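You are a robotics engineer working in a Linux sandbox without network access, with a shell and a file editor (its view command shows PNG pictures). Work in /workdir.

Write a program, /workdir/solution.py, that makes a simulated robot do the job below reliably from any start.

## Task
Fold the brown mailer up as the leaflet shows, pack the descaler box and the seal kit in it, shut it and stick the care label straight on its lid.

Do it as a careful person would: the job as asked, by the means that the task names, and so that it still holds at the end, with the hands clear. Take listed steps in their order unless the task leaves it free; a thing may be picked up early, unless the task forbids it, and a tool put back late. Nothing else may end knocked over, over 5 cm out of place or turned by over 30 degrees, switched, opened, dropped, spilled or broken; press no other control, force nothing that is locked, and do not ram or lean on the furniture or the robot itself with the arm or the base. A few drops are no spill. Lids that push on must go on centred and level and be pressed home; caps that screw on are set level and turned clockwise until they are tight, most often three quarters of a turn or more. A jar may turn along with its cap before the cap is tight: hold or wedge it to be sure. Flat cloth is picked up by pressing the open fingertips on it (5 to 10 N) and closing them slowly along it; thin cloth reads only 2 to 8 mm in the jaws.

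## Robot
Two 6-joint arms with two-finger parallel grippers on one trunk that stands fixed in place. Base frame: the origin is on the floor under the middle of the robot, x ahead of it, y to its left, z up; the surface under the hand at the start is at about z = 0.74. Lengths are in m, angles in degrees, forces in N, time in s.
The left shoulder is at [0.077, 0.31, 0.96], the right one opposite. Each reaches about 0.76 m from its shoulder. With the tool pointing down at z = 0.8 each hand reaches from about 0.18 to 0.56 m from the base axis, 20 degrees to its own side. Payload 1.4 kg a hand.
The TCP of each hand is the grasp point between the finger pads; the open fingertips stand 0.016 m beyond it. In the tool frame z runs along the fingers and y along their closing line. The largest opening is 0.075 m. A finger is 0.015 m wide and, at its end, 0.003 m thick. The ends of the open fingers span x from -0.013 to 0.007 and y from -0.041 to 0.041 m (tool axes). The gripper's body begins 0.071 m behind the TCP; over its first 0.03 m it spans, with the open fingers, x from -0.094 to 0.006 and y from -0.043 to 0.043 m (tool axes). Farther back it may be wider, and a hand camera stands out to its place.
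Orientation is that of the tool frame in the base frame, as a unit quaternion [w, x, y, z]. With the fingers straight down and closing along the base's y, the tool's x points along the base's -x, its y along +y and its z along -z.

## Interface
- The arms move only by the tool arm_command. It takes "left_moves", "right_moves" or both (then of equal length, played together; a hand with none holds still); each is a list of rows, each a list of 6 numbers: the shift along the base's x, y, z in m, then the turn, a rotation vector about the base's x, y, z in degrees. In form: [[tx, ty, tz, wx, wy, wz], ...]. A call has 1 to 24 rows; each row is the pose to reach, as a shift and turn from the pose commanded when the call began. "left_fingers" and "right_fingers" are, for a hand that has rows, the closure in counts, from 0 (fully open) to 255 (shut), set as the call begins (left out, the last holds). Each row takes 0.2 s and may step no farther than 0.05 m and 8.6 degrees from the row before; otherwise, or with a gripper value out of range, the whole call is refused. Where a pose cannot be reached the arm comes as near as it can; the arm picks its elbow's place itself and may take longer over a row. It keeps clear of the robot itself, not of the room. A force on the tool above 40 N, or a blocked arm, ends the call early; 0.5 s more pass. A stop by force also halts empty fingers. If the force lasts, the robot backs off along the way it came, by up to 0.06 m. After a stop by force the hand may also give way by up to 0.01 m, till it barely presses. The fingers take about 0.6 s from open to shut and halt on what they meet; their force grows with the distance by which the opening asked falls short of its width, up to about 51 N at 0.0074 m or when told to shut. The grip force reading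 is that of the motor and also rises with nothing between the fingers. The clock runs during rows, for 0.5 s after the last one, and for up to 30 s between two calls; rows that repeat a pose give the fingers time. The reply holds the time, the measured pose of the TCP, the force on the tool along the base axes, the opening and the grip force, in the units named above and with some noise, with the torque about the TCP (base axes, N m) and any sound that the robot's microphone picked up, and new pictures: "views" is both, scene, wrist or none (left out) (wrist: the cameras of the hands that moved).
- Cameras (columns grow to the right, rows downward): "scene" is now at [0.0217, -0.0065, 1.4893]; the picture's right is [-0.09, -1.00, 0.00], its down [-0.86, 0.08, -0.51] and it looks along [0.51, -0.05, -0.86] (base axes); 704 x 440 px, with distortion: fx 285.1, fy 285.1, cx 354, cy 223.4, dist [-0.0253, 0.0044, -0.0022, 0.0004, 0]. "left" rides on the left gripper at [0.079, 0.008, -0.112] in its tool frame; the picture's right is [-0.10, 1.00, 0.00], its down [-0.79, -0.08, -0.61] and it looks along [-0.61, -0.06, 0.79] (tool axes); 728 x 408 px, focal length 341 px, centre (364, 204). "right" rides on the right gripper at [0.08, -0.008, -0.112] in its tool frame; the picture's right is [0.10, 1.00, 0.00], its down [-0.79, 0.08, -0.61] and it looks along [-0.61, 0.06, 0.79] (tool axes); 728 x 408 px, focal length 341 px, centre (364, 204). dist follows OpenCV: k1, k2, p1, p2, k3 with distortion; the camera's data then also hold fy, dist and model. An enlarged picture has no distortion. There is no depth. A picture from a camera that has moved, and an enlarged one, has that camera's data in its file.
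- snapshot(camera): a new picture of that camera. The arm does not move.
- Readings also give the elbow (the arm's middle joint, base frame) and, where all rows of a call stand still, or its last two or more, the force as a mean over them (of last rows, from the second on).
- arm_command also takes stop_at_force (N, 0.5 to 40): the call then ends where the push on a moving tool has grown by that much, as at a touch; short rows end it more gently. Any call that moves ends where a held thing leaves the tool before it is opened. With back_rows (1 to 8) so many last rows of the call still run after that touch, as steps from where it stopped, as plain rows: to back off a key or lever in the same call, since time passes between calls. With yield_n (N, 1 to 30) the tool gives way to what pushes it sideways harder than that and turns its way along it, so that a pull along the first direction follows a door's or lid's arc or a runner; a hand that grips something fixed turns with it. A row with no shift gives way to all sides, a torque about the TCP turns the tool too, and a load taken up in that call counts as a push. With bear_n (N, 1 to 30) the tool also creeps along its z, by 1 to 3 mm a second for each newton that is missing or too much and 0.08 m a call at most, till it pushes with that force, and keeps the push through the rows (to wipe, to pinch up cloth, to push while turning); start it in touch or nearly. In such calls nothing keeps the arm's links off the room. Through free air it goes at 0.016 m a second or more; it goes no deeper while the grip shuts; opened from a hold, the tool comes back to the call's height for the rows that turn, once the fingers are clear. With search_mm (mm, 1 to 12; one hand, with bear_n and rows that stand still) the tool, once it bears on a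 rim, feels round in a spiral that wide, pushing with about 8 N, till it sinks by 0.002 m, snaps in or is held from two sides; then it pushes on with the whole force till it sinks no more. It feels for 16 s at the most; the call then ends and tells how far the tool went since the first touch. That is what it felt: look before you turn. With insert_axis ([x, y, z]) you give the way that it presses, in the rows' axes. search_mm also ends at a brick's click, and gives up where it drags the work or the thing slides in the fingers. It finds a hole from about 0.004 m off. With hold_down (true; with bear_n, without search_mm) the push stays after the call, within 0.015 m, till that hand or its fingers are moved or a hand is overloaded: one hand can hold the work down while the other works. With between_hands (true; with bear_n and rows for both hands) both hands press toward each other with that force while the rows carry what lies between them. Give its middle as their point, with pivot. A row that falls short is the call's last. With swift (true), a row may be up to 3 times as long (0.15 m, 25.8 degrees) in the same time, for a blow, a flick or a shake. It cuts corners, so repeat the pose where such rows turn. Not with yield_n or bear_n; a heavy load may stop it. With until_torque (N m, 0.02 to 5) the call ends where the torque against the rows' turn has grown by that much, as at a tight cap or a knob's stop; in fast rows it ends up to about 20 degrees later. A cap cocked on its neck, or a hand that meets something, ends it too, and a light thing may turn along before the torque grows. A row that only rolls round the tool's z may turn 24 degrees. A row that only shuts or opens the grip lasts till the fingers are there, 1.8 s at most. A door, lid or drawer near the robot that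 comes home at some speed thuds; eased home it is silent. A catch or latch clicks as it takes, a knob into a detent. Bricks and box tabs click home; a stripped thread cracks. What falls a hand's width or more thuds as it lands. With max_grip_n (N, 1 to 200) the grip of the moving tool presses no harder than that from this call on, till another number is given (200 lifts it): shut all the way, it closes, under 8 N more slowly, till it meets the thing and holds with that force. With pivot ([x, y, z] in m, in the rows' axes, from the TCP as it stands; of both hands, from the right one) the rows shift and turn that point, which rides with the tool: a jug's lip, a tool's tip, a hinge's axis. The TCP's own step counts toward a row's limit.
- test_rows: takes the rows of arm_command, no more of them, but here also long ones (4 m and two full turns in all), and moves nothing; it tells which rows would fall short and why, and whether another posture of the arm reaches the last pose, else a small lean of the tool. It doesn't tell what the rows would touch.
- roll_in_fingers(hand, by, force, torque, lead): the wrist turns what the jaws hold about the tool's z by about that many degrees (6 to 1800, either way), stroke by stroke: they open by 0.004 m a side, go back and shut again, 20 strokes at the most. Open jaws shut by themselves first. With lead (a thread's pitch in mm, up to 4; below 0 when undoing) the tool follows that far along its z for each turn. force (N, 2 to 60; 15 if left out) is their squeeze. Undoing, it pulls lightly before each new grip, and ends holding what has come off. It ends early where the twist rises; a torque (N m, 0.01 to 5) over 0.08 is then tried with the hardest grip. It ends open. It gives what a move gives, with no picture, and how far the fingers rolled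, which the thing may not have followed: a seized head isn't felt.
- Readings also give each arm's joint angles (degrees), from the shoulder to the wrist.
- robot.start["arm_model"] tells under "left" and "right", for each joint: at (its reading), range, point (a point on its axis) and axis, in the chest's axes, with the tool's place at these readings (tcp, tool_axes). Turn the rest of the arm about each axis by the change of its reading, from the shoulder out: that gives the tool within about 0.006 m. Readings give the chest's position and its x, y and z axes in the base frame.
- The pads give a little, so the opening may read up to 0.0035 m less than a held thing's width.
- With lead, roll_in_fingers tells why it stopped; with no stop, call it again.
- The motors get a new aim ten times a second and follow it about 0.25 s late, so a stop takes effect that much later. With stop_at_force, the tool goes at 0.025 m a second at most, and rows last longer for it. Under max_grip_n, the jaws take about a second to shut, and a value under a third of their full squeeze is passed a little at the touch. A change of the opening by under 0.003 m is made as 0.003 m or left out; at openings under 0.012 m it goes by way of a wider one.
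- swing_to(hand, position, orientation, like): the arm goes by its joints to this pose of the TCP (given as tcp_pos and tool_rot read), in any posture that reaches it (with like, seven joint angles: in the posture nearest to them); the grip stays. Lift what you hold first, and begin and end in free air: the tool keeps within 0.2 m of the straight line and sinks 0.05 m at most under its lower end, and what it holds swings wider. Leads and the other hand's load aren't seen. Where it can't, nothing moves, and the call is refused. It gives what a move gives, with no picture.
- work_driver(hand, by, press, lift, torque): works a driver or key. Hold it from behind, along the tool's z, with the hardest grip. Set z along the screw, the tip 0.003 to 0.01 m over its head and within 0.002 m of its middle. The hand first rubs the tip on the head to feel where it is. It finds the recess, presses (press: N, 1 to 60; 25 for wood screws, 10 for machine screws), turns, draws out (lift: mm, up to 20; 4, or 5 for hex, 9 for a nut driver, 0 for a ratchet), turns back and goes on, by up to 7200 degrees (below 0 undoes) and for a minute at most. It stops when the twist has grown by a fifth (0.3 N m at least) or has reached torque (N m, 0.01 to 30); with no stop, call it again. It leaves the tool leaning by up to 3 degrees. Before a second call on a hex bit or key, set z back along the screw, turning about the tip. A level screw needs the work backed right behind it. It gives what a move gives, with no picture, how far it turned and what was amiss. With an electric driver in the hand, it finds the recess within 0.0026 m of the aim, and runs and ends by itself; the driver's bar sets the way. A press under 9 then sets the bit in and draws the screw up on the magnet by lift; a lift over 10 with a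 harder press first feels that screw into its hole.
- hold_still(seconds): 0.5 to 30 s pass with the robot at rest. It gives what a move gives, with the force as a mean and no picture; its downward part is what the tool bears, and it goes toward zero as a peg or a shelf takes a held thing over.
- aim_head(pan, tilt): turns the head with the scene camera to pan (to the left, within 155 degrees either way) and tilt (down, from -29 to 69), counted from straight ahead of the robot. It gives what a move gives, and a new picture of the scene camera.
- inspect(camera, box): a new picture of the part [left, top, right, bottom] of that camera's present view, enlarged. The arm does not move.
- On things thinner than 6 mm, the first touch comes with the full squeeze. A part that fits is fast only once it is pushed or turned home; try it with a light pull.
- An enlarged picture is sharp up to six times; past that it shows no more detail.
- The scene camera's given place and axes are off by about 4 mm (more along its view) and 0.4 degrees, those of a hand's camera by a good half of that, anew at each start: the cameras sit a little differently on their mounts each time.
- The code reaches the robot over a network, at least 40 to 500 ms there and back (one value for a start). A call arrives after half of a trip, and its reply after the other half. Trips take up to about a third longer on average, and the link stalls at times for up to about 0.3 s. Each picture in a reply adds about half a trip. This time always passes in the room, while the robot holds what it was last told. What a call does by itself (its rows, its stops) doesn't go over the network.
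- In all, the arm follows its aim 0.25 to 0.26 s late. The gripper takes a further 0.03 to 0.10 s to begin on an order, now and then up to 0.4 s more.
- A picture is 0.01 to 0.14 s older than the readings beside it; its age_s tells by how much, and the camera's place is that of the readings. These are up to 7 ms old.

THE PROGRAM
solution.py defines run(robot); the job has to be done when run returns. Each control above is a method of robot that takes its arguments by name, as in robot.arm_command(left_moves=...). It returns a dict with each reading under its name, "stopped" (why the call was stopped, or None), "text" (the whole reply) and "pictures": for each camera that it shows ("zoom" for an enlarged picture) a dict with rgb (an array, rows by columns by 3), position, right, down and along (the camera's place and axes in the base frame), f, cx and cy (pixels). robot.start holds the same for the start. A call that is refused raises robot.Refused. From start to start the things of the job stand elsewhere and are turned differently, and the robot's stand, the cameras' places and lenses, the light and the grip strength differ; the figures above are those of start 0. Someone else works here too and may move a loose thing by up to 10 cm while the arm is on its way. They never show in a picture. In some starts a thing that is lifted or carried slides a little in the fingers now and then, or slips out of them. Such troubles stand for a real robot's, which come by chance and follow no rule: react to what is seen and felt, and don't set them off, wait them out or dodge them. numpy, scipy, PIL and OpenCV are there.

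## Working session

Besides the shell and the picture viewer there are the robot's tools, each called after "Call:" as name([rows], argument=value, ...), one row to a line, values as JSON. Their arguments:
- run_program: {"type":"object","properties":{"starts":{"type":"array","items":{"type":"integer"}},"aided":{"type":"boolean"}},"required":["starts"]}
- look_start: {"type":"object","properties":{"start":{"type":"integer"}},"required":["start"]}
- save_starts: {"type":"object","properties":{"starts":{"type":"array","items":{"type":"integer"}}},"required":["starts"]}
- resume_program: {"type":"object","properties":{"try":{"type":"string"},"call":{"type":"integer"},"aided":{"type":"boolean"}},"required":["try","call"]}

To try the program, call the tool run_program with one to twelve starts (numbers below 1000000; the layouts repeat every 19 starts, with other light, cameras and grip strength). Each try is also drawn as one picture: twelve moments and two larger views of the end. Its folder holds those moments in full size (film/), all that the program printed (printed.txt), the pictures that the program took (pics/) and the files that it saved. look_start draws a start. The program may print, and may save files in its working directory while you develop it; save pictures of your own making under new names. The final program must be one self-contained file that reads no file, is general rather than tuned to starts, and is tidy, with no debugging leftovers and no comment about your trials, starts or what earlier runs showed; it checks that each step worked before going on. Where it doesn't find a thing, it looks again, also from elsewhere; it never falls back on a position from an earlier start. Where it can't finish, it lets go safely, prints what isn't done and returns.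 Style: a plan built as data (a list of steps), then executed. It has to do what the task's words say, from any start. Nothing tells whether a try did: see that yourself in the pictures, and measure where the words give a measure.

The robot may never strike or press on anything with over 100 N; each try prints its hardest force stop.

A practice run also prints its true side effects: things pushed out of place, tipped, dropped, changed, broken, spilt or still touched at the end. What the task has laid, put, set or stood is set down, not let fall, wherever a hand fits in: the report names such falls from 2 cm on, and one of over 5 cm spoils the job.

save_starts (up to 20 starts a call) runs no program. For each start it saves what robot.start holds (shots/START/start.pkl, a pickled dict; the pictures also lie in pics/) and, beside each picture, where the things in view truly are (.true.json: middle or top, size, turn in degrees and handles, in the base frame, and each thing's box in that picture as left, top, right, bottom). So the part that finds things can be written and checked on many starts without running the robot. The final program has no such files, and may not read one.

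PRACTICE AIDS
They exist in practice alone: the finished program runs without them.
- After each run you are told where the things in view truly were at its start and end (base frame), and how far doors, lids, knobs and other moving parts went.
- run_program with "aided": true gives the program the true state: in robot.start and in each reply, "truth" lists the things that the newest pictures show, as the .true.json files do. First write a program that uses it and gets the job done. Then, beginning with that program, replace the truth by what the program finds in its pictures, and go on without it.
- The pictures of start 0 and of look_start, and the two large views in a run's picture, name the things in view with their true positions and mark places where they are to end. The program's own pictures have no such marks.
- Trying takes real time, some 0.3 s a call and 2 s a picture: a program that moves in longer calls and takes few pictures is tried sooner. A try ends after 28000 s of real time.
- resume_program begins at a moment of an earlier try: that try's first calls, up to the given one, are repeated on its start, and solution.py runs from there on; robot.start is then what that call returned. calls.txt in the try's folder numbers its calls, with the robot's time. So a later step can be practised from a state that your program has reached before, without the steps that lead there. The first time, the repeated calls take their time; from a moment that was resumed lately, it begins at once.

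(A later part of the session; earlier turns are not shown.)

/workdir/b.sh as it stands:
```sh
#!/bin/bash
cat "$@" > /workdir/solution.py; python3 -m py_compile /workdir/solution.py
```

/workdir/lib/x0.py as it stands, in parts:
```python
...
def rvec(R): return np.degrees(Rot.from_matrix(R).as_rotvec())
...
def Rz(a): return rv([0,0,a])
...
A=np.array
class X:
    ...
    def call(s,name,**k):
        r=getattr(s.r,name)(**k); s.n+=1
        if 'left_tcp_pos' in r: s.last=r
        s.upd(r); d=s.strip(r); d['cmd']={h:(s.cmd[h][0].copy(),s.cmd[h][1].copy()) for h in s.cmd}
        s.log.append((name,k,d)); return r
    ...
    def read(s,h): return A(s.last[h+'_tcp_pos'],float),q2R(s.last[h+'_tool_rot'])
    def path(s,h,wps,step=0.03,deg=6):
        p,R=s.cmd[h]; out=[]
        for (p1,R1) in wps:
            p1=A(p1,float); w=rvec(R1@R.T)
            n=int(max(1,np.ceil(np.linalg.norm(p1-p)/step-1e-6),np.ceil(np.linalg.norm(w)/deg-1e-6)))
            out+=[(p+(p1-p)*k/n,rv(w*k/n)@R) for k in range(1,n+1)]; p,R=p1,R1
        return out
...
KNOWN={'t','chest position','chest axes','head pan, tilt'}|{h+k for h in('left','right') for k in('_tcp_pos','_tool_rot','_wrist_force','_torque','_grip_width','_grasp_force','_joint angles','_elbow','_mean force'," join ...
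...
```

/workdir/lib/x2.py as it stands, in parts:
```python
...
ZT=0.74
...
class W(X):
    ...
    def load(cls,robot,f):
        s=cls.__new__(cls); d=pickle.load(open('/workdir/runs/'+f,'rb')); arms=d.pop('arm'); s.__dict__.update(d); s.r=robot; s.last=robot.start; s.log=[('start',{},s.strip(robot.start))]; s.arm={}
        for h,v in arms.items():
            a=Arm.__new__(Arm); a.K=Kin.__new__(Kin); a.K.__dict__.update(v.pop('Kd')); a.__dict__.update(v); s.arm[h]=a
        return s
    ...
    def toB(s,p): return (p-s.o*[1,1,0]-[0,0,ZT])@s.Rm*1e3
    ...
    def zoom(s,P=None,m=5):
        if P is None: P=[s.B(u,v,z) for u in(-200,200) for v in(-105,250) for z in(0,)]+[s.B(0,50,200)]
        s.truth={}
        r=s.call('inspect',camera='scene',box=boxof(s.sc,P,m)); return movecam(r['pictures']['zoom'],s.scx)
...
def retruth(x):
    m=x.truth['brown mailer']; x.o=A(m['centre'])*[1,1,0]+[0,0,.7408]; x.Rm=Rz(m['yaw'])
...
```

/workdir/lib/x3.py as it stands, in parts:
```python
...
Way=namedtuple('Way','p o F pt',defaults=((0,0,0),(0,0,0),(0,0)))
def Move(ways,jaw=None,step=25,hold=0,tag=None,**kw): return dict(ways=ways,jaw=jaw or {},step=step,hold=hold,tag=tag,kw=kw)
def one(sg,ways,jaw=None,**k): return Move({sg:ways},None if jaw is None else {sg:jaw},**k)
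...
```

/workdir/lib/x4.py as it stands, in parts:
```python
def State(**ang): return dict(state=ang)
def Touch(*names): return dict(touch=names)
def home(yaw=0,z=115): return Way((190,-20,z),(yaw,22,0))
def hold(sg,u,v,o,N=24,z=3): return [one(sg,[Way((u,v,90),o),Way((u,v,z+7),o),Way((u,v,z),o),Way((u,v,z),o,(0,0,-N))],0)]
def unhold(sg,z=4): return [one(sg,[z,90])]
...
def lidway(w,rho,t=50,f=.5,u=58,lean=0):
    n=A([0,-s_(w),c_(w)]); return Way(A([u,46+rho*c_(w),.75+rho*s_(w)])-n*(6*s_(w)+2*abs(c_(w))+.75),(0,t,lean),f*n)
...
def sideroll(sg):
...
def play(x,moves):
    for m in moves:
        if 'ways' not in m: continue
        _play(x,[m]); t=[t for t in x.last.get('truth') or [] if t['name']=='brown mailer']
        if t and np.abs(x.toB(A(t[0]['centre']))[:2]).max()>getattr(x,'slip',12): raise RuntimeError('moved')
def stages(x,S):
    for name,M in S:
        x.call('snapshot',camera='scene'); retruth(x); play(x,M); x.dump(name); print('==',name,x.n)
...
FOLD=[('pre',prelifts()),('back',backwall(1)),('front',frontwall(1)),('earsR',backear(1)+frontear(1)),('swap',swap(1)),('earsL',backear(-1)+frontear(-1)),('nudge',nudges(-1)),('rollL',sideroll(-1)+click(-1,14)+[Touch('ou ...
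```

```bash
cd /workdir && for r in 043 044 045; do echo == $r; cut -c1-190 runs/${r}_start14/printed.txt | tail -32; done; cat exp/e26.py | head -40
```

```text
== 043
h 107 front=88 back=91 wingR=27 topR=2 inR=7 feL=-12 beL=-8 @[0 0 2] 0 t1
#110 bite r[200 -16   4]e[ 2 -1  0] front=88 back=91 lid=2 beR=71 wingR=27 outR=-2 topR=4 inR=9 feL=-12 beL=-8
#111 th24 r[171 -15  61]e[1 0 1] front=88 back=89 lid=2 beR=71 wingR=27 outR=12 topR=15 inR=23 feL=-12 beL=-8 outL=2 @[0 1 4] 0 t2
#112 th72 r[100  -3 105]e[2 1 0] front=88 back=89 lid=2 feR=98 beR=80 wingR=27 outR=66 topR=13 inR=20 feL=-12 beL=-8 outL=2 @[0 1 3] 0 t2
#113 th88 r[ 71  -4 103]e[ 1  0 -1] front=88 back=89 lid=2 feR=98 beR=88 wingR=27 outR=85 topR=12 inR=19 feL=-12 beL=-8 @[0 1 2] 0 t1
#114 open r[ 70  -4 105]e[0 0 1] front=88 back=89 lid=2 feR=98 beR=89 wingR=27 outR=88 topR=10 inR=16 feL=-12 beL=-8 @[0 1 2] 0 t1
#115 al130 r[54 -5 95]e[ 1 -1 -2] front=88 back=89 lid=2 feR=98 beR=91 wingR=27 outR=91 topR=20 inR=26 feL=-12 beL=-8
#116 al150 r[44 -4 83]e[ 3  0 -1] front=88 back=89 lid=2 feR=98 beR=91 wingR=27 outR=91 topR=38 inR=29 feL=-12 beL=-8
#117 al170 r[39 -5 68]e[ 4 -1 -2] front=88 back=89 lid=2 feR=98 beR=91 wingR=27 outR=91 topR=58 inR=28 feL=-12 beL=-8
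#118 al190 r[38 -4 53]e[ 3  0 -1] front=88 back=89 lid=2 feR=98 beR=90 wingR=27 outR=90 topR=80 inR=27 feL=-12 beL=-8
#119 al210 r[41 -3 39]e[1 1 0] front=88 back=72 lid=2 feR=98 beR=90 wingR=27 outR=90 topR=93 inR=31 feL=-12 beL=-8
d 120
#121 32 r[84 -1 29]e[1 3 2] front=88 back=71 feR=96 beR=90 outR=90 topR=94 inR=50 feL=-12 beL=-8
#122 22 r[85 -1 22]e[2 3 2] front=88 back=71 feR=94 beR=90 outR=90 topR=94 inR=68 feL=-12 beL=-8
#123 pinch r[83 -1 18]e[1 3 2] front=88 back=71 feR=89 beR=89 outR=90 topR=73 inR=108 feL=-12 beL=-8
joint angles: [27.1, 18.0, 0.0, 142.8, -11.0, 104.6, 28.8]
right_elbow: [0.1509, -0.2539, 1.211]
right joints allow a turn about the tool's z of: [90.0, -150.0]
chest position: [-0.0005, -0.0, 0.9601]
chest axes: [[1.0, 0.0, 0.0005], [0.0, 1.0, 0.0], [-0.0005, 0.0, 1.0]]
head pan, tilt: [-7.2, 62.1]
#125 open r[87 -2 17]e[1 2 1] front=88 back=71 feR=89 beR=89 outR=89 topR=76 inR=98 feL=-11 beL=-8
#126 up r[ 78  -6 101]e[ 0 -2  1] front=88 back=71 feR=89 beR=75 wingR=27 outR=51 topR=51 inR=56 feL=-11 beL=-8 @[0 1 2] 0 t1
front=88 back=75 feR=89 topR=51 inR=56 feL=-11 beL=-8 @[0 1 2] 0 t1
end call 128 real 31
== 044
#122 32 r[84 -2 30]e[1 2 3] front=88 back=71 feR=97 beR=90 outR=90 topR=94 inR=50
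#123 22 r[84 -2 22]e[1 2 2] front=88 back=71 feR=94 beR=90 outR=90 topR=94 inR=66
  !! 124 stopped in row 1 (right hand): the held thing left the tool; the commanded pose is now the []
#124 13 r[85 -3 17]e[2 1 3] front=88 back=71 feR=89 beR=89 outR=89 topR=76 inR=97
#125 u71 r[74 -2 14]e[3 2 2] front=88 back=71 feR=90 beR=90 outR=90 topR=76 inR=97 @[3 1 1] 1 t0
#126 u73 r[77 -2 14]e[4 2 2] front=88 back=71 feR=89 beR=89 outR=90 topR=77 inR=102
#127 u75 r[84 -6 11]e[ 9 -2 -1] front=88 back=71 feR=90 beR=90 outR=90 topR=80 inR=100 @[ 8 -2  1] 1 t0
#128 u76 r[87 -5  8]e[11 -1 -1] front=88 back=71 feR=90 beR=90 outR=90 topR=82 inR=98 @[ 9 -2  1] 1 t0
#129 u77 r[88 -5  8]e[11 -1  1] front=87 back=71 feR=90 beR=90 outR=90 topR=84 inR=96 @[ 9 -1  1] 1 t0
#130 open r[90 -4 13]e[0 0 1] front=87 back=71 feR=89 beR=89 outR=90 topR=84 inR=96 @[ 6 -1  1] 1 t0
#131 up r[ 79  -4 101]e[1 0 1] front=87 back=71 feR=89 beR=89 outR=90 topR=84 inR=96 @[ 5 -1  1] 1 t0
front=87 back=71 feR=89 outR=90 inR=96 @[ 5 -1  1] 1 t0
end call 133 real 14
== 045
  !! 136  ['heard: click']
#136 N2 r[78 -5 61]e[0 0 1] front=88 back=71 feR=89 beR=89 outR=90 topR=88 inR=91
#137 N5 r[78 -5 60]e[0 0 0] front=88 back=71 feR=89 beR=89 outR=90 topR=88 inR=91
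#138 N9 r[77 -6 59]e[-1 -1 -1] front=88 back=71 feR=89 beR=89 outR=90 topR=90 inR=89
#139 N14 r[77 -6 59]e[-1 -1 -1] front=88 back=71 feR=89 beR=89 outR=90 topR=90 inR=89
#140 up r[79 -5 90]e[1 0 0] front=88 back=71 feR=89 beR=89 outR=90 topR=91 inR=89
#143 nb r[ 62  46 100]e[ 0  3 -1] front=88 back=72 lid=7 beR=89 topR=91 outL=4 @[ -2 -20   6] -12 t4
#144 off r[158  98 108]e[-2 -2 -2] front=88 back=72 beR=89 @[ -2 -20   1] -12 t0
front=88 back=72 beR=89 @[ -2 -20   1] -12 t0
end call 145 real 22
STATE='044_start14/state_133.pkl'
def main(x):
    x.mute=('feL','beL','wingR'); x.call('snapshot',camera='scene'); retruth(x); o=(90,0,-10)
    M=[one(1,[Way((150,-20,110),(45,10,-10)),Way((78,-5,80),o),Way((78,-5,63),o)],0)]
    M+=[one(1,[Way((78,-5,60),o,(0,0,-N))],hold=3,tag=f'N{N}') for N in(2,5,9,14)]
    M+=[one(1,[Way((78,-5,62),o),90],tag='up'),one(1,[Way((170,-20,110),(0,30,0))])]+nudges(1)[:2]+[one(1,[lidway(60,100,u=62,f=0),Way((160,100,110),(0,45,0))],tag='off')]
    play(x,M); half(x,1); print(angs(x))
```

```bash
cd /workdir && ls runs/045_start14 && cat > exp/e29.py <<'E'
STATE='045_start14/state_145.pkl'
def main(x):
    x.call('snapshot',camera='scene'); retruth(x); x.slip=30; o=(90,30,0)
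    H=lambda F:Way((20,-8,3),o,(0,F,-24))
    M=unhold(-1)+[one(-1,[home(),home(90)])]+hold(-1,20,-8,o)
    M+=[one(1,[lidway(55,48,u=150,f=0)],0),one(1,[lidway(55,48,u=58,f=0),lidway(68,48,u=58,f=0)],tag='at')]
    for w,f in((72,1),(76,2),(82,3),(88,3),(90,4)): M+=[Move({1:[lidway(w,48,u=58,f=f)],-1:[H(f)]},hold=2,tag=f'f{f}')]
    M+=[Move({1:[lidway(70,48,u=58,f=0)],-1:[H(0)]},tag='off')]
    play(x,M)
E
./b.sh lib/x[0-4].py exp/e29.py
```

```text
calls.txt
film
film.png
log.pkl
pics
printed.txt
solution.py
state_145.pkl
```

Call:
resume_program(try="045_start14", call=145, aided=true)

```text
start 14: the program ran to its end; ended at 388 s after 13 calls; force stops 0; side effects: cs box is still touched; picture: runs/049_start14/film.png
truly, at the start (base frame, m): brown mailer middle [0.319, -0.082, 0.741], turned -91.0 degrees; descaler box middle [0.352, 0.183, 0.757], turned -109.0 degrees; brown mailer inside top [0.323, -0.082, 0.742], turned -91.0 degrees; seal kit middle [0.433, 0.159, 0.757], turned -104.0 degrees; care label middle [0.389, -0.513, 0.815], turned -55.0 degrees; brown mailer right inner wall middle [0.316, -0.253, 0.741], turned to -0.0 degrees (shut 90.0, open 0.0); brown mailer right wall top middle [0.316, -0.223, 0.741], turned to -0.0 degrees (shut 90.0, open 0.0); brown mailer right outer wall middle [0.317, -0.192, 0.741], turned to -0.0 degrees (shut 90.0, open 0.0); brown mailer right front ear middle [0.244, -0.178, 0.741], turned to -0.0 degrees (shut 90.0, open 0.0); brown mailer right back ear middle [0.39, -0.181, 0.741], turned to 0.0 degrees (shut 90.0, open 0.0); trim ring middle [0.481, 0.39, 0.758], turned -90.0 degrees; trim ring middle [0.481, 0.32, 0.758], turned -90.0 degrees; brown mailer right lid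 wing middle [0.467, -0.178, 0.741], turned to 0.0 degrees (shut 90.0, open 0.0); brown mailer front wall middle [0.245, -0.08, 0.741], turned to 0.0 degrees (shut 90.0, open 0.0); brown mailer back wall middle [0.394, -0.083, 0.741], turned to -0.0 degrees (shut 90.0, open 0.0); panel dial middle [0.529, 0.39, 0.756], turned -90.0 degrees
truly, at the end (base frame, m): brown mailer middle [0.347, -0.091, 0.741], turned -114.0 degrees; descaler box middle [0.36, 0.195, 0.757], turned -100.0 degrees; brown mailer inside top [0.351, -0.093, 0.742], turned -114.0 degrees; seal kit middle [0.442, 0.183, 0.757], turned -96.0 degrees; care label middle [0.389, -0.513, 0.815], turned -55.0 degrees; brown mailer back wall middle [0.397, -0.113, 0.769], turned to 72.7 degrees (shut 90.0, open 0.0); brown mailer right back ear middle [0.348, -0.177, 0.773], turned to 89.2 degrees (shut 90.0, open 0.0); brown mailer front wall middle [0.304, -0.072, 0.77], turned to 88.3 degrees (shut 90.0, open 0.0); brown mailer right lid wing middle [0.371, -0.202, 0.843], turned to 27.4 degrees (shut 90.0, open 0.0); brown mailer lid middle [0.417, -0.122, 0.84], turned to 1.2 degrees (shut 90.0, open 0.0); brown mailer left back ear middle [0.439, -0.025, 0.766], turned to -8.8 degrees (shut 90.0, open 0.0); brown mailer left outer wall middle [0.392, 0.009, 0.741], turned to 0.1 degrees (shut 90.0, open 0.0); brown mailer right wall top middle [0.315, -0.163, 0.799], turned to 90.1 degrees (shut 90.0, open 0.0); brown mailer right inner wall middle [0.317, -0.161, 0.771], turned to 89.2 degrees (shut 90.0, open 0.0); brown mailer right outer wall middle [0.314, -0.165, 0.77], turned to 89.5 degrees (shut 90.0, open 0.0); brown mailer left front ear middle [0.341, 0.019, 0.768], turned to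 -11.4 degrees (shut 90.0, open 0.0)
truly, parts that move: brown mailer right inner wall turns from 90 (shut) to 0 (open) degrees: -0 at the start, -0 to 95.7 on the way, 89.2 at the end; brown mailer right wall top turns from 90 (shut) to 0 (open) degrees: -0 at the start, -0 to 90.6 on the way, 90.1 at the end; brown mailer right outer wall turns from 90 (shut) to 0 (open) degrees: -0 at the start, -0 to 89.6 on the way, 89.5 at the end; brown mailer right front ear turns from 90 (shut) to 0 (open) degrees: -0 at the start, -0 to 89.4 on the way, 89.4 at the end; brown mailer right back ear turns from 90 (shut) to 0 (open) degrees: 0 at the start, 0 to 89.3 on the way, 89.2 at the end; brown mailer right lid wing turns from 90 (shut) to 0 (open) degrees: 0 at the start, 0 to 32.1 on the way, 27.4 at the end; brown mailer front wall turns from 90 (shut) to 0 (open) degrees: 0 at the start, 0 to 88.3 on the way, 88.3 at the end; brown mailer back wall turns from 90 (shut) to 0 (open) degrees: -0 at the start, -0 to 72.8 on the way, 72.7 at the end
#152 at r[57 71 42]e[-1  0 -1] front=88 back=72 beR=89 wingR=32 outR=90 topR=91 inR=89 feL=-11 beL=-9
#153 f1 r[58 68 42]e[ 0  1 -2] l[-18   7   4]e[ 2 15  1]  @[-1 -1  1] -2 t0
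#154 f2 r[59 65 43]e[ 1  0 -3] l[-19   7   4]e[ 1 15  1] lid=2 @[-1 -3  1] -3 t0
#155 f3 r[60 58 43]e[ 2 -1 -4] l[-20   6   4]e[ 0 14  1] wingR=29 @[-3 -6  1] -6 t0
#156 f3 r[61 53 43]e[ 3 -2 -6] l[-21   5   4]e[-1 13  1]  @[-3 -8  1] -8 t0
#157 f4 r[61 49 42]e[ 3 -4 -6] l[-23   7   3]e[-3 15  0]  @[-6 -9  1] -10 t0
#158 off r[58 70 42]e[ 0  1 -2] l[-20   4   4]e[ 0 12  1]  @[-6 -9  1] -10 t0
end call 158 real 17
```

```bash
cd /workdir && cat tools/tl.py | head -30; python3 tools/tl.py 049_start14 0 20 2>&1 | cut -c1-200 | head -30
```

```text
import pickle,sys,glob,numpy as np
R=sorted(glob.glob('/workdir/runs/*'))[-1] if len(sys.argv)<2 or sys.argv[1]=='-' else glob.glob(f'/workdir/runs/{sys.argv[1]}*')[0]
L=pickle.load(open(R+'/log.pkl','rb')); a,b=(int(sys.argv[2]),int(sys.argv[3])) if len(sys.argv)>3 else (0,999)
for i,(n,k,d) in enumerate(L):
    if not a<=i<=b or 'left_tcp_pos' not in d: continue
    m=[t for t in d.get('truth') or [] if t['name']=='brown mailer']
    print(i,d['t'],''.join(h[0]+str(len(k[h+'_moves'])) for h in('left','right') if h+'_moves' in k),*[f"{h[0]}{np.round(np.array(d[h+'_tcp_pos'])*1e3).astype(int)}F{np.round(d[h+'_wrist_force']).astype(int)}" for h in('left','right')],m and (m[0]['centre'],m[0]['yaw'],m[0]['tilt']))
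0 361.4  l[374 -11 763]F[0 0 2] r[ 465 -279  860]F[0 0 0] ([0.354, -0.099, 0.741], -104.0, 0)
2 365.1 l14 l[425 -70 914]F[ 0  1 -2] r[ 465 -279  860]F[-1  1  0] ([0.354, -0.099, 0.741], -104.0, 0)
3 370.7 l24 l[433  30 937]F[0 0 0] r[ 465 -279  860]F[-2  1  0] ([0.354, -0.099, 0.741], -104.0, 0)
4 372.1 l4 l[432  30 940]F[ 1 -2  0] r[ 465 -279  860]F[-1  1  1] ([0.354, -0.099, 0.741], -104.0, 0)
5 377.4 l22 l[366 -82 764]F[ 4 -5  1] r[ 465 -279  860]F[-1  0  0] ([0.354, -0.099, 0.741], -104.0, 0)
6 379.0 r5 l[366 -81 764]F[ 1 -1  3] r[ 389 -278  786]F[ 2 -1 -1] ([0.354, -0.099, 0.741], -104.0, 0)
7 380.7 r5 l[366 -81 764]F[1 0 4] r[ 405 -186  795]F[-2 -1  0] ([0.354, -0.099, 0.741], -105.0, 0)
8 381.9 l3r3 l[366 -80 764]F[-1  0  4] r[ 402 -186  795]F[ 1 -1 -1] ([0.353, -0.098, 0.741], -106.0, 0)
9 383.1 l3r3 l[366 -79 764]F[-2  1  5] r[ 399 -185  795]F[ 2 -2 -2] ([0.351, -0.097, 0.741], -107.0, 0)
10 384.4 l3r3 l[366 -78 764]F[-3  2  5] r[ 392 -185  796]F[ 3 -3 -2] ([0.349, -0.095, 0.741], -110.0, 0)
11 385.6 l3r3 l[365 -77 763]F[-3  1  5] r[ 387 -185  795]F[ 2 -2 -2] ([0.347, -0.094, 0.741], -112.0, 0)
12 386.8 l3r3 l[367 -75 763]F[-4  2  4] r[ 383 -184  795]F[ 1 -2 -2] ([0.347, -0.091, 0.741], -114.0, 0)
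13 388.0 l2r2 l[364 -77 764]F[ 2 -2  5] r[ 404 -186  794]F[-4  2  2] ([0.347, -0.091, 0.741], -114.0, 0)
```

View /workdir/runs/049_start14/film.png

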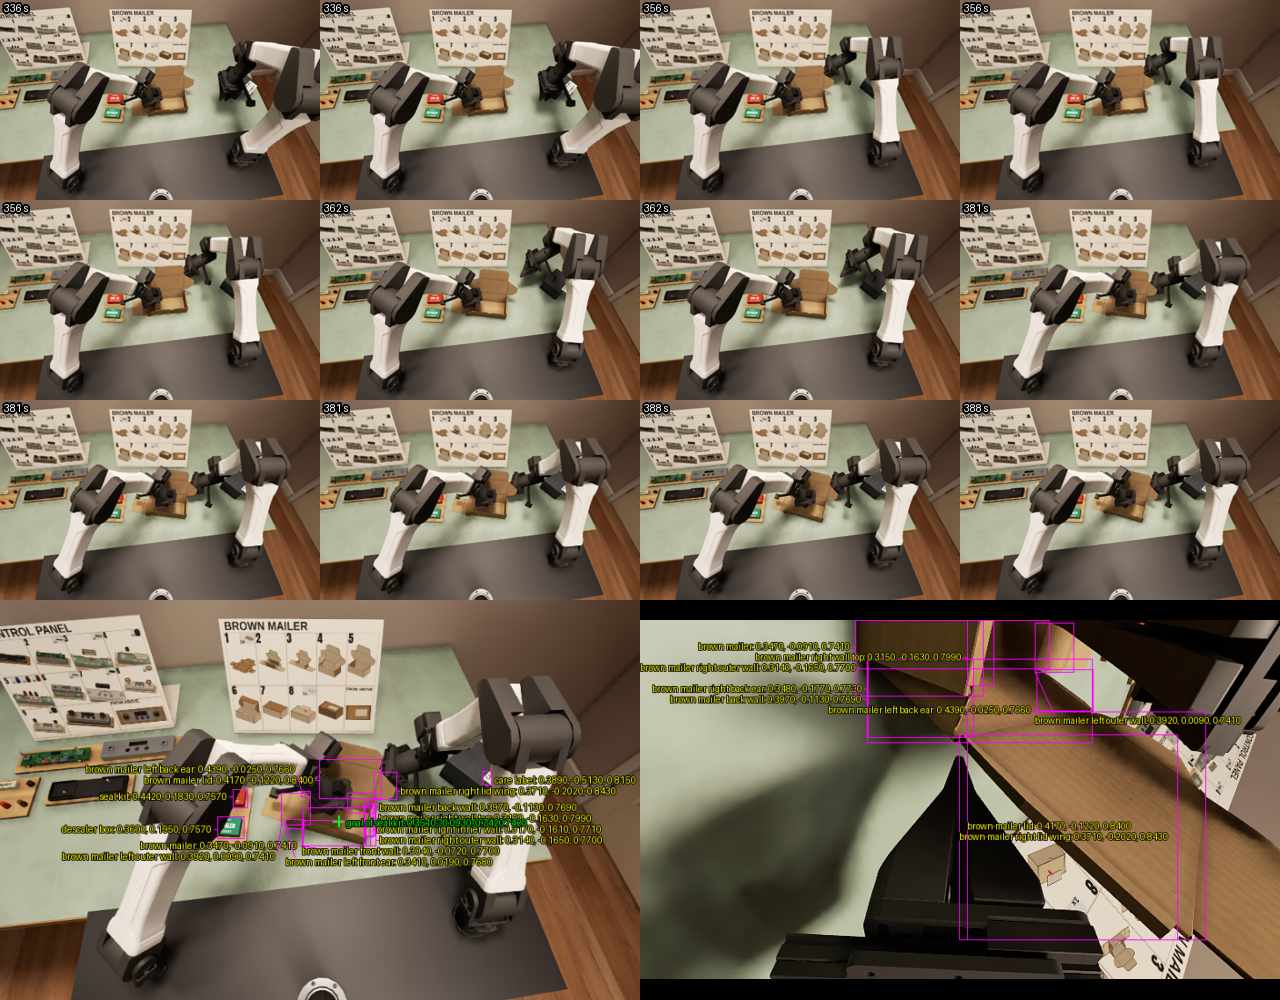

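```bash
cd /workdir && python3 tools/tl.py 048 0 50 2>&1 | cut -c1-130 | sed -n '1,8p;12,14p;36,46p'; python3 - <<'E'
import pickle,numpy as np
L=pickle.load(open('/workdir/runs/049_start14/log.pkl','rb'))
n,k,d=L[5]; print(np.round(k['left_moves'][-12:],3)); print(d['text']); print(d['cmd']['left'][0])
E
```

```text
0 81.0  l[274 402 942]F[ 0  0 -1] r[ 270 -402  945]F[ 0  0 -1] ([0.377, -0.071, 0.741], -91.0, 0)
1 84.4 l13r13 l[364 124 872]F[-2  1  0] r[ 355 -269  869]F[-1 -1  0] ([0.377, -0.071, 0.741], -91.0, 0)
3 89.7 r22 l[364 123 872]F[-1  0  0] r[ 389 -124  754]F[ 1  0 24] ([0.377, -0.071, 0.741], -91.0, 0)
4 91.7 l7 l[365  99 773]F[1 1 1] r[ 389 -125  754]F[ 1 -1 23] ([0.377, -0.071, 0.741], -91.0, 0)
5 93.6 l6 l[365  97 766]F[0 1 8] r[ 389 -125  754]F[ 0  0 23] ([0.377, -0.071, 0.741], -91.0, 0)
6 96.6 l12 l[364  89 761]F[-3  0  5] r[ 389 -125  754]F[ 1  0 22] ([0.377, -0.071, 0.741], -91.0, 0)
7 101.3 l20 l[364  57 805]F[0 0 0] r[ 389 -125  754]F[ 1  0 24] ([0.377, -0.071, 0.741], -91.0, 0)
8 105.2 l16 l[365  96 773]F[0 0 0] r[ 389 -125  754]F[ 2  0 24] ([0.377, -0.071, 0.741], -91.0, 0)
12 116.8 l21 l[390 -19 755]F[-1  1 24] r[ 353 -267  870]F[2 0 0] ([0.377, -0.071, 0.741], -91.0, 0)
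13 118.9 r7 l[390 -18 755]F[ 0  1 24] r[ 358 -242  770]F[-1  0  1] ([0.377, -0.071, 0.741], -91.0, 0)
14 120.7 r6 l[390 -18 755]F[ 0  0 24] r[ 357 -236  757]F[ 4 -1  4] ([0.377, -0.071, 0.741], -91.0, 0)
37 186.8 r6 l[354 -28 754]F[-4  3 25] r[ 530 -198  760]F[-1 -2  0] ([0.378, -0.072, 0.741], -90.0, 0)
38 188.1 r3 l[354 -28 754]F[-3  4 24] r[ 529 -194  774]F[-1  0  1] ([0.378, -0.072, 0.741], -90.0, 0)
39 190.9 r11 l[354 -28 755]F[-5  4 25] r[ 526 -164  757]F[ 0 -2  0] ([0.379, -0.072, 0.741], -90.0, 0)
40 194.2 r13 l[354 -28 755]F[-5  3 24] r[ 508 -161  814]F[ 5 -2 -3] ([0.379, -0.072, 0.741], -90.0, 0)
41 196.7 r9 l[355 -28 755]F[-3  4 24] r[ 453 -156  849]F[ 4 -5  3] ([0.379, -0.072, 0.741], -90.0, 0)
42 200.1 r14 l[355 -28 755]F[-3  3 24] r[ 528 -151  778]F[ 0 -1  1] ([0.379, -0.072, 0.741], -90.0, 0)
43 203.6 l14 l[357 -29 847]F[ 0  0 -1] r[ 528 -151  778]F[0 0 1] ([0.379, -0.072, 0.741], -90.0, 0)
44 208.3 l20 l[374  64 754]F[ 0 -1 25] r[ 528 -151  778]F[0 0 0] ([0.379, -0.072, 0.741], -90.0, 0)
45 213.6 r23 l[375  63 754]F[ 1  0 24] r[ 396 -143  802]F[ 1 -2  2] ([0.379, -0.072, 0.741], -90.0, 0)
46 219.0 r24 l[375  63 754]F[ 0  0 24] r[ 380 -140  782]F[ 1 -1  7] ([0.379, -0.072, 0.741], -90.0, 0)
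47 223.9 r21 l[375  63 754]F[ 0  0 23] r[ 379 -140  781]F[ 1 -1  7] ([0.379, -0.072, 0.741], -90.0, 0)
[[-0.033 -0.168 -0.107 -7.743  3.31  -0.087]
 [-0.033 -0.168 -0.114 -7.739  3.309 -0.086]
 [-0.037 -0.161 -0.123 -6.129  3.961  0.209]
 [-0.041 -0.154 -0.132 -4.514  4.609  0.487]
 [-0.045 -0.147 -0.14  -2.895  5.254  0.746]
 [-0.049 -0.14  -0.149 -1.271  5.894  0.988]
 [-0.053 -0.133 -0.157  0.356  6.531  1.211]
 [-0.057 -0.126 -0.164  1.987  7.165  1.417]
 [-0.061 -0.118 -0.172  3.622  7.795  1.604]
 [-0.066 -0.111 -0.179  5.26   8.421  1.773]
 [-0.07  -0.103 -0.186  6.901  9.045  1.924]
 [-0.075 -0.095 -0.192  8.544  9.665  2.057]]
t: 377.4
left_tcp_pos: [0.3658, -0.0819, 0.7641]
left_tool_rot: [0.196, 0.753, 0.582, -0.238]
left_wrist_force: [4.1, -5.0, 1.1]
left_torque: [0.02, 0.07, -0.03]
left_grip_width: 0.0
left_grasp_force: 39.2
left_joint angles: [45.3, 48.2, 0.0, 89.8, 20.7, 60.4, -53.6]
left_elbow: [0.212, 0.146, 1.1361]
right_tcp_pos: [0.4654, -0.2791, 0.8601]
right_tool_rot: [0.01, 0.036, 0.918, 0.394]
right_wrist_force: [-1.0, 0.2, -0.2]
right_torque: [0.0, 0.0, -0.02]
right_grip_width: 0.0
right_grasp_force: 40.2
right_joint angles: [-13.0, 51.2, 0.0, 70.6, 67.9, 44.4, -12.6]
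right_elbow: [0.2802, -0.351, 1.1251]
left joints allow a turn about the tool's z of: [60.0, -180.0]
chest position: [-0.0001, -0.0, 0.9601]
chest axes: [[1.0, 0.0, 0.0001], [0.0, 1.0, 0.0], [-0.0001, 0.0, 1.0]]
head pan, tilt: [-7.2, 62.1]
[ 0.30717433 -0.00271436  0.68103705]
```

```bash
cd /workdir && python3 - <<'E'
import pickle,numpy as np,glob
seen=set()
for f in sorted(glob.glob('/workdir/runs/*/log.pkl')):
    L=pickle.load(open(f,'rb'))
    for i,(n,k,d) in enumerate(L):
        if d.get('stopped'):
            print(f[14:17],i,[h for h in('left','right') if h+'_moves' in k],d['stopped'][:330])
            for j in(i-1,i,i+1):
                if j<len(L) and 'left_tcp_pos' in L[j][2]: e=L[j][2]; print('    ',e['left_tcp_pos'],e['left_wrist_force'],e['right_tcp_pos'],e['right_wrist_force'],e['right_grip_width'])
        for l in d.get('text','').split('\n'):
            if ('short' in l or 'commanded' in l) and l[:50] not in seen and n=='arm_command' and not d.get('stopped'): seen.add(l[:50]); print('  T',f[14:17],i,l[:300])
E
```

```text
  T 004 57 left hand out of reach, approached as far as the arm can: row 9 (row 9: joint 4 at its end (1 is at the shoulder); short by 0.004 m and 3.0 degrees)
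  T 006 3 right hand out of reach, approached as far as the arm can: row 2 (row 2: the arm would meet the robot's body; short by 0.004 m and 0.0 degrees)
023 52 ['right'] stopped in row 11 (right hand): the force on the tool passed its limit at 43 N (the readings are from after the stop); the commanded pose is now the measured one
     [0.4129, -0.0957, 0.7597] [0.4, 0.1, 15.7] [0.2062, -0.0975, 0.7644] [-13.7, 6.3, 26.7] 0.0727
     [0.4158, -0.0996, 0.7655] [1.2, -0.5, -0.2] [0.1991, -0.0951, 0.7714] [0.8, 0.6, 1.8] 0.075
     [0.4157, -0.0994, 0.7651] [0.8, 0.1, 0.6] [0.2604, -0.0924, 0.7544] [-2.8, -1.6, 11.1] 0.0
023 72 ['right'] stopped in row 10 (right hand): the force on the tool passed its limit at 40 N (the readings are from after the stop); the commanded pose is now the measured one
     [0.4152, -0.0985, 0.7642] [-0.1, -0.2, 0.4] [0.2788, -0.0924, 0.757] [-1.7, 0.3, -2.0] 0.0
     [0.4161, -0.0993, 0.7649] [0.1, -0.9, 1.0] [0.2781, -0.0942, 0.7562] [0.9, 1.2, 0.5] 0.0
026 29 ['right'] stopped in row 6 (left hand): the force on the tool passed its limit at 40 N (the readings are from after the stop); the commanded pose is now the measured one
     [0.3766, -0.0441, 0.7557] [-1.2, 0.9, 20.5] [0.3017, -0.1166, 0.7564] [0.2, -1.1, 5.8] 0.0748
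     [0.3776, -0.0492, 0.764] [-0.6, -0.8, 0.6] [0.3087, -0.1189, 0.7577] [-0.6, -0.5, -0.6] 0.0749
     [0.3817, -0.0476, 0.7624] [-0.7, 0.4, 0.5] [0.3431, -0.1101, 0.7846] [-0.2, -3.2, 0.8] 0.0749
034 19 ['right'] stopped in row 2 (left hand): the force on the tool passed its limit at 40 N (the readings are from after the stop); the commanded pose is now the measured one
     [0.4066, -0.0004, 0.7561] [-0.7, 7.5, 25.0] [0.3856, -0.2313, 0.7898] [-5.2, -20.0, 8.5] 0.0015
     [0.4084, -0.0037, 0.7644] [-1.3, 1.0, 1.6] [0.3918, -0.2351, 0.7897] [0.1, 0.0, 0.7] 0.0013
035 25 ['right'] stopped in row 1 (right hand): the force on the tool passed its limit at 40 N (the readings are from after the stop); the commanded pose is now the measured one
     [0.3972, -0.019, 0.7563] [-2.1, 1.7, 20.2] [0.3843, -0.1171, 0.789] [-0.9, 0.4, 3.5] 0.04
     [0.3989, -0.0253, 0.7652] [0.3, 0.6, -0.4] [0.386, -0.1147, 0.7947] [-1.1, -0.8, 2.2] 0.0316
037 40 ['right'] stopped in row 7 (right hand): the force on the tool passed its limit at 40 N (the readings are from after the stop); the commanded pose is now the measured one
     [0.3789, 0.0622, 0.7555] [-0.6, -0.3, 20.2] [0.2443, -0.1148, 0.7627] [-0.5, -1.5, 2.1] 0.0
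     [0.3795, 0.0552, 0.7638] [-0.2, 0.2, -0.5] [0.2579, -0.1138, 0.7563] [-1.0, 0.1, 0.1] 0.0
042 22 ['right'] stopped in row 1 (right hand): the held thing left the tool; the commanded pose is now the measured one
     [0.3775, 0.0631, 0.7548] [0.7, 0.5, 23.3] [0.3789, -0.1182, 0.7918] [-1.0, 0.7, 7.4] 0.04
     [0.3786, 0.0555, 0.7642] [0.4, 0.3, -0.6] [0.3843, -0.1145, 0.796] [0.1, -0.2, 0.0] 0.0218
044 4 ['right'] stopped in row 1 (right hand): the held thing left the tool; the commanded pose is now the measured one
     [0.3701, -0.0055, 0.7565] [-3.1, 2.1, 27.4] [0.3602, -0.1631, 0.7767] [-0.6, 0.0, 2.1] 0.0211
     [0.3752, -0.0138, 0.765] [0.6, -0.4, -0.1] [0.3588, -0.169, 0.7706] [-0.1, -0.2, 0.2] 0.0132
     [0.3756, -0.0126, 0.7642] [0.4, 0.3, 0.6] [0.3592, -0.1694, 0.7681] [-2.4, -1.2, 2.6] 0.0132
```

```bash
cd /workdir
sed -i "s/    x.call('snapshot',camera='scene'); retruth(x); x.slip=30/    x.cmd['left']=x.read('left'); a=x.arm['left']; a.goal=a.pose(x.last); a.Fw=np.zeros(3)\n&/" exp/e29.py && ./b.sh lib/x[0-4].py exp/e29.py
```

```text
(no output)
```

Call:
resume_program(try="045_start14", call=145, aided=true)

```text
start 14: the program ran to its end; ended at 386 s after 13 calls; force stops 0; side effects: cs box is still touched; cs box right dust is still touched; picture: runs/050_start14/film.png
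truly, at the start (base frame, m): brown mailer middle [0.319, -0.082, 0.741], turned -91.0 degrees; descaler box middle [0.352, 0.183, 0.757], turned -109.0 degrees; brown mailer inside top [0.323, -0.082, 0.742], turned -91.0 degrees; seal kit middle [0.433, 0.159, 0.757], turned -104.0 degrees; care label middle [0.389, -0.513, 0.815], turned -55.0 degrees; brown mailer right inner wall middle [0.316, -0.253, 0.741], turned to -0.0 degrees (shut 90.0, open 0.0); brown mailer right wall top middle [0.316, -0.223, 0.741], turned to -0.0 degrees (shut 90.0, open 0.0); brown mailer right outer wall middle [0.317, -0.192, 0.741], turned to -0.0 degrees (shut 90.0, open 0.0); brown mailer right front ear middle [0.244, -0.178, 0.741], turned to -0.0 degrees (shut 90.0, open 0.0); brown mailer right back ear middle [0.39, -0.181, 0.741], turned to 0.0 degrees (shut 90.0, open 0.0); trim ring middle [0.481, 0.39, 0.758], turned -90.0 degrees; trim ring middle [0.481, 0.32, 0.758], turned -90.0 degrees; brown mailer right lid wing middle [0.467, -0.178, 0.741], turned to 0.0 degrees (shut 90.0, open 0.0); brown mailer front wall middle [0.245, -0.08, 0.741], turned to 0.0 degrees (shut 90.0, open 0.0); brown mailer back wall middle [0.394, -0.083, 0.741], turned to -0.0 degrees (shut 90.0, open 0.0); panel dial middle [0.529, 0.39, 0.756], turned -90.0 degrees
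truly, at the end (base frame, m): brown mailer middle [0.353, -0.1, 0.741], turned -106.0 degrees; descaler box middle [0.36, 0.195, 0.757], turned -100.0 degrees; brown mailer inside top [0.356, -0.101, 0.742], turned -106.0 degrees; seal kit middle [0.442, 0.183, 0.757], turned -96.0 degrees; care label middle [0.389, -0.513, 0.815], turned -55.0 degrees; brown mailer right back ear middle [0.365, -0.185, 0.773], turned to 89.4 degrees (shut 90.0, open 0.0); brown mailer front wall middle [0.307, -0.087, 0.77], turned to 88.3 degrees (shut 90.0, open 0.0); brown mailer right lid wing middle [0.39, -0.205, 0.843], turned to 28.5 degrees (shut 90.0, open 0.0); brown mailer back wall middle [0.405, -0.114, 0.769], turned to 73.4 degrees (shut 90.0, open 0.0); brown mailer right wall top middle [0.331, -0.176, 0.799], turned to 86.6 degrees (shut 90.0, open 0.0); brown mailer right inner wall middle [0.332, -0.173, 0.771], turned to 92.6 degrees (shut 90.0, open 0.0); brown mailer left front ear middle [0.33, 0.008, 0.768], turned to -11.4 degrees (shut 90.0, open 0.0); brown mailer right outer wall middle [0.331, -0.178, 0.77], turned to 89.4 degrees (shut 90.0, open 0.0); brown mailer left outer wall middle [0.382, 0.006, 0.741], turned to 0.7 degrees (shut 90.0, open 0.0); brown mailer lid middle [0.424, -0.12, 0.84], turned to 1.4 degrees (shut 90.0, open 0.0); brown mailer left back ear middle [0.433, -0.02, 0.766], turned to -8.8 degrees (shut 90.0, open 0.0)
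truly, parts that move: brown mailer right inner wall turns from 90 (shut) to 0 (open) degrees: -0 at the start, -0 to 92.6 on the way, 92.6 at the end; brown mailer right wall top turns from 90 (shut) to 0 (open) degrees: -0 at the start, -0 to 90.6 on the way, 86.6 at the end; brown mailer right outer wall turns from 90 (shut) to 0 (open) degrees: -0 at the start, -0 to 89.5 on the way, 89.4 at the end; brown mailer right front ear turns from 90 (shut) to 0 (open) degrees: -0 at the start, -0 to 89.4 on the way, 89.4 at the end; brown mailer right back ear turns from 90 (shut) to 0 (open) degrees: 0 at the start, 0 to 89.4 on the way, 89.4 at the end; brown mailer right lid wing turns from 90 (shut) to 0 (open) degrees: 0 at the start, 0 to 33.9 on the way, 28.5 at the end; brown mailer front wall turns from 90 (shut) to 0 (open) degrees: 0 at the start, 0 to 88.3 on the way, 88.3 at the end; brown mailer back wall turns from 90 (shut) to 0 (open) degrees: -0 at the start, -0 to 73.5 on the way, 73.4 at the end
#152 at r[57 72 42]e[-1  1 -1] front=88 back=72 lid=2 beR=89 wingR=32 outR=90 topR=90 inR=89 feL=-11 beL=-9
#153 f1 r[57 71 42]e[-1  4 -2] l[-29 -18  -7]e[ -9 -10 -10] 
#154 f2 r[58 71 42]e[ 0  6 -3] l[-29 -17  -5]e[-9 -9 -8] 
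#155 f3 r[59 69 43]e[ 1  9 -5] l[-29 -17  -4]e[-9 -9 -7] lid=4
#156 f3 r[59 68 43]e[ 1 13 -6] l[-29 -17  -4]e[-9 -9 -7] wingR=34
#157 f4 r[60 66 42]e[ 2 13 -7] l[-28 -16  -2]e[-8 -8 -5] topR=87 inR=92
#158 off r[59 71 39]e[ 1  2 -4] l[-28 -20  -5]e[ -8 -12  -8] lid=1 wingR=28 @[ 1 -1  1] -2 t0
end call 158 real 17
```

```bash
cd /workdir
cat > lib/x5.py <<'E'
def go(s,left=None,right=None,lf=None,rf=None,step=0.049,deg=8.5,hold=0,**kw):
    P={h:s.path(h,w,step,deg) for h,w in(('left',left),('right',right)) if w is not None}
    n=max(len(v) for v in P.values())+hold
    for h in P: P[h]+=[P[h][-1]]*(n-len(P[h]))
    i=0; s.heard=getattr(s,'heard',[])
    while i<n:
        k=dict(kw); was=dict(s.cmd)
        for h in P:
            p0,R0=s.cmd[h]; k[h+'_moves']=[[float(x) for x in list(p-p0)+list(rvec(R@R0.T))] for p,R in P[h][i:i+24]]; s.cmd[h]=P[h][i:i+24][-1]
        if lf is not None:k['left_fingers']=int(lf)
        if rf is not None:k['right_fingers']=int(rf)
        r=s.call('arm_command',**k)
        extra=[l for l in r['text'].split('\n') if not l.split(':')[0] in KNOWN and not l.startswith('stop')]; s.heard+=extra
        if r['stopped'] or extra: print('  !!',s.n,(r['stopped'] or '')[:70],[e[:150] for e in extra])
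        if any('reach' in e or 'meet' in e for e in extra): raise RuntimeError('short')
        if r['stopped']:
            for h in s.cmd: s.cmd[h]=s.read(h)
            if 'held thing' not in r['stopped']: raise RuntimeError('force')
            i+=int(re.search(r'row (\d+)',r['stopped'])[1])-1
            go(s,**{h:[P[h][i] if h in P else was[h]] for h in s.cmd}); i+=1
        else: i+=24
    return r
X.go=go
def slide(x,goal,yaw,gain=1.3):
    Rg=x.Rm.T@Rz(yaw); t=x.toB(A([*goal,ZT])); o=(0,10,0); W={}
    for sg in(1,-1):
        p0=A([sg*110,0,2.5]); d=(t+Rg@p0-p0)*[sg,1,0]; p0=A([110,0,2.5]); F=d/max(np.linalg.norm(d),10)*2.5+[0,0,-3]
        W[sg]=[Way(p0+d*gain*k/12,o,F) for k in range(13)]+[Way(p0+d*gain,o,(0,0,-1)),30]
    return [Move({sg:[Way((110,0,60),o),Way((110,0,8),o)] for sg in W},{1:0,-1:0}),Move({sg:[Way((110,0,2.5),o),Way((110,0,2.5),o,(0,0,-3))] for sg in W},step=3),Move(W,tag='slid')]
def nudge_back(sg,to=87):
    return [one(sg,[Way((190,90,110),(0,40,0)),lidway(48,100,u=150,f=0)],0),Touch('lid','wing'+SD[sg]),one(sg,[lidway(48,100,u=62,f=0)]),one(sg,[lidway(w,100,u=62,f=.1) for w in(55,65,75,to-4,to)],step=10),
        one(sg,[lidway(65,100,u=62,f=0),Way((165,95,110),(0,45,0))],tag='nudged'),Touch(),one(sg,[Way((190,70,110),(0,35,0)),home()])]
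def rollup(sg):
    M=sideroll(sg); i=[k for k,m in enumerate(M) if m.get('tag')=='13'][0]; return M[:i+1]
def seat(sg,grip=6,N=9):
    W=lambda z,F=0:Way((78.1,-4,z),(0,0,-32),(0,0,-F)); S=SD[sg]
    return [one(sg,[W(15)],0,hold=6,tag='pinch',max_grip_n=grip),one(sg,[W(14,N/2),W(12,N),W(8,N)],step=2,hold=2,tag='drag'),one(sg,[W(10)]),State(**{'out'+S:90,'top'+S:90,'in'+S:90,'fe'+S:90,'be'+S:90})]
E
cat > exp/e30.py <<'E'
STATE='021_start14/state_31.pkl'
def main(x):
    x.slip=99
    for k in range(2): x.call('snapshot',camera='scene'); retruth(x); play(x,slide(x,(.378,-.100),-90)); print(x.truth['brown mailer']['centre'],x.truth['brown mailer']['yaw'])
    x.slip=14; x.call('snapshot',camera='scene'); retruth(x); play(x,[Move({1:[90,home()],-1:[90,home()]})])
    stages(x,FOLD[:6]+[('nudge',nudge_back(-1)),('rollL',rollup(-1)+seat(-1)),('rollR',unhold(1)+rollup(1)+seat(1))]); x.zoom()
E
./b.sh lib/x[0-5].py exp/e30.py
```

```text
(no output)
```

Call:
resume_program(try="021_start14", call=31, aided=true)

```text
start 14: the program crashed; ended at 264 s after 66 calls; force stops 0; side effects: cs box front is still touched; cs box left side is still touched; picture: runs/051_start14/film.png
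truly, at the start (base frame, m): brown mailer middle [0.319, -0.082, 0.741], turned -91.0 degrees; descaler box middle [0.352, 0.183, 0.757], turned -109.0 degrees; brown mailer inside top [0.323, -0.082, 0.742], turned -91.0 degrees; seal kit middle [0.433, 0.159, 0.757], turned -104.0 degrees; care label middle [0.389, -0.513, 0.815], turned -55.0 degrees; brown mailer right inner wall middle [0.316, -0.253, 0.741], turned to -0.0 degrees (shut 90.0, open 0.0); brown mailer right wall top middle [0.316, -0.223, 0.741], turned to -0.0 degrees (shut 90.0, open 0.0); brown mailer right outer wall middle [0.317, -0.192, 0.741], turned to -0.0 degrees (shut 90.0, open 0.0); brown mailer right front ear middle [0.244, -0.178, 0.741], turned to -0.0 degrees (shut 90.0, open 0.0); brown mailer right back ear middle [0.39, -0.181, 0.741], turned to 0.0 degrees (shut 90.0, open 0.0); trim ring middle [0.481, 0.39, 0.758], turned -90.0 degrees; trim ring middle [0.481, 0.32, 0.758], turned -90.0 degrees; brown mailer right lid wing middle [0.467, -0.178, 0.741], turned to 0.0 degrees (shut 90.0, open 0.0); brown mailer front wall middle [0.245, -0.08, 0.741], turned to 0.0 degrees (shut 90.0, open 0.0); brown mailer back wall middle [0.394, -0.083, 0.741], turned to -0.0 degrees (shut 90.0, open 0.0); panel dial middle [0.529, 0.39, 0.756], turned -90.0 degrees
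truly, at the end (base frame, m): brown mailer middle [0.42, -0.098, 0.741], turned -74.0 degrees; descaler box middle [0.36, 0.195, 0.757], turned -100.0 degrees; brown mailer inside top [0.423, -0.097, 0.742], turned -74.0 degrees; seal kit middle [0.442, 0.183, 0.757], turned -96.0 degrees; brown mailer left wall top middle [0.38, 0.038, 0.741], turned to 8.6 degrees (shut 90.0, open 0.0); brown mailer left outer wall middle [0.389, 0.008, 0.741], turned to -0.2 degrees (shut 90.0, open 0.0); brown mailer left inner wall middle [0.371, 0.066, 0.748], turned to 4.6 degrees (shut 90.0, open 0.0); brown mailer left back ear middle [0.44, 0.01, 0.768], turned to -13.0 degrees (shut 90.0, open 0.0); brown mailer front wall middle [0.351, -0.118, 0.754], turned to 26.1 degrees (shut 90.0, open 0.0); brown mailer right front ear middle [0.38, -0.212, 0.753], turned to 0.0 degrees (shut 90.0, open 0.0); brown mailer left front ear middle [0.325, -0.024, 0.753], turned to 1.3 degrees (shut 90.0, open 0.0); brown mailer left lid wing middle [0.436, 0.004, 0.844], turned to 0.1 degrees (shut 90.0, open 0.0); brown mailer right outer wall middle [0.451, -0.204, 0.741], turned to 0.0 degrees (shut 90.0, open 0.0); brown mailer back wall middle [0.463, -0.085, 0.77], turned to 90.6 degrees (shut 90.0, open 0.0); brown mailer right wall top middle [0.459, -0.234, 0.741], turned to 4.6 degrees (shut 90.0, open 0.0); care set board middle [0.401, 0.19, 0.744], turned -98.0 degrees
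truly, parts that move: brown mailer right inner wall turns from 90 (shut) to 0 (open) degrees: -0 at the start, -0 to 26.8 on the way, 10.1 at the end; brown mailer right wall top turns from 90 (shut) to 0 (open) degrees: -0 at the start, -0 to 17.5 on the way, 4.6 at the end; brown mailer right outer wall turns from 90 (shut) to 0 (open) degrees: -0 at the start, -0 to 0.8 on the way, 0 at the end; brown mailer right front ear turns from 90 (shut) to 0 (open) degrees: -0 at the start, -0 to -0 on the way, 0 at the end; brown mailer right back ear turns from 90 (shut) to 0 (open) degrees: 0 at the start, -30 to 0.1 on the way, -13.4 at the end; brown mailer right lid wing turns from 90 (shut) to 0 (open) degrees: 0 at the start, 0 to 53.9 on the way, 27.1 at the end; brown mailer front wall turns from 90 (shut) to 0 (open) degrees: 0 at the start, 0 to 26.1 on the way, 26.1 at the end; brown mailer back wall turns from 90 (shut) to 0 (open) degrees: -0 at the start, -0 to 153.7 on the way, 90.6 at the end
#35 slid r[148   5  31]e[0 1 1] l[-72  -2  29]e[ 1 -1 -1]  @[33  1  1] 1 t0
[0.377, -0.104, 0.741] -90.0
#39 slid r[105   1  30]e[ 0 -1  0] l[-115    1   31]e[ 0 -1  1]  @[-2  1  1] 0 t0
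[0.378, -0.102, 0.741] -90.0
#49 lift side l[-171  -14   80]e[-1  1  0] topL=9 inL=5
#58 lift side r[172 -15  79]e[ 1  0 -1] topR=5 inR=10
#64 lift front r[ 51 -76  80]e[ 1 -1  0] front=4
#71 lift wing r[ 94 156  81]e[ 0 -2  1] wingR=15
== pre 73
#81 lid85 r[63 65 87]e[ 5  4 -3] back=83 lid=6 wingR=27
#87 165 r[57  2 27]e[-1  4 10] back=154 lid=1 beR=-30 beL=-30
#89 back r[151  74  70]e[ 1 -1  0] back=92 beR=-13 beL=-13
== back 90
end call 97 real 101
Traceback (most recent call last):
  File "solution.py", line 312, in run
    try: main(x)
         ~~~~^^^
  File "solution.py", line 551, in main
    stages(x,FOLD[:6]+[('nudge',nudge_back(-1)),('rollL',rollup(-1)+seat(-1)),('rollR',unhold(1)+rollup(1)+seat(1))]); x.zoom()
    ~~~~~~^^^^^^^^^^^^^^^^^^^^^^^^^^^^^^^^^^^^^^^^^^^^^^^^^^^^^^^^^^^^^^^^^^^^^^^^^^^^^^^^^^^^^^^^^^^^^^^^^^^^^^^^^^^
  File "solution.py", line 506, in stages
    x.call('snapshot',camera='scene'); retruth(x); play(x,M); x.dump(name); print('==',name,x.n)
                                                   ~~~~^^^^^
  File "solution.py", line 503, in play
    if t and np.abs(x.toB(A(t[0]['centre']))[:2]).max()>getattr(x,'slip',12): raise RuntimeError('moved')
                                                                              ^^^^^^^^^^^^^^^^^^^^^^^^^^^
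RuntimeError: moved
```

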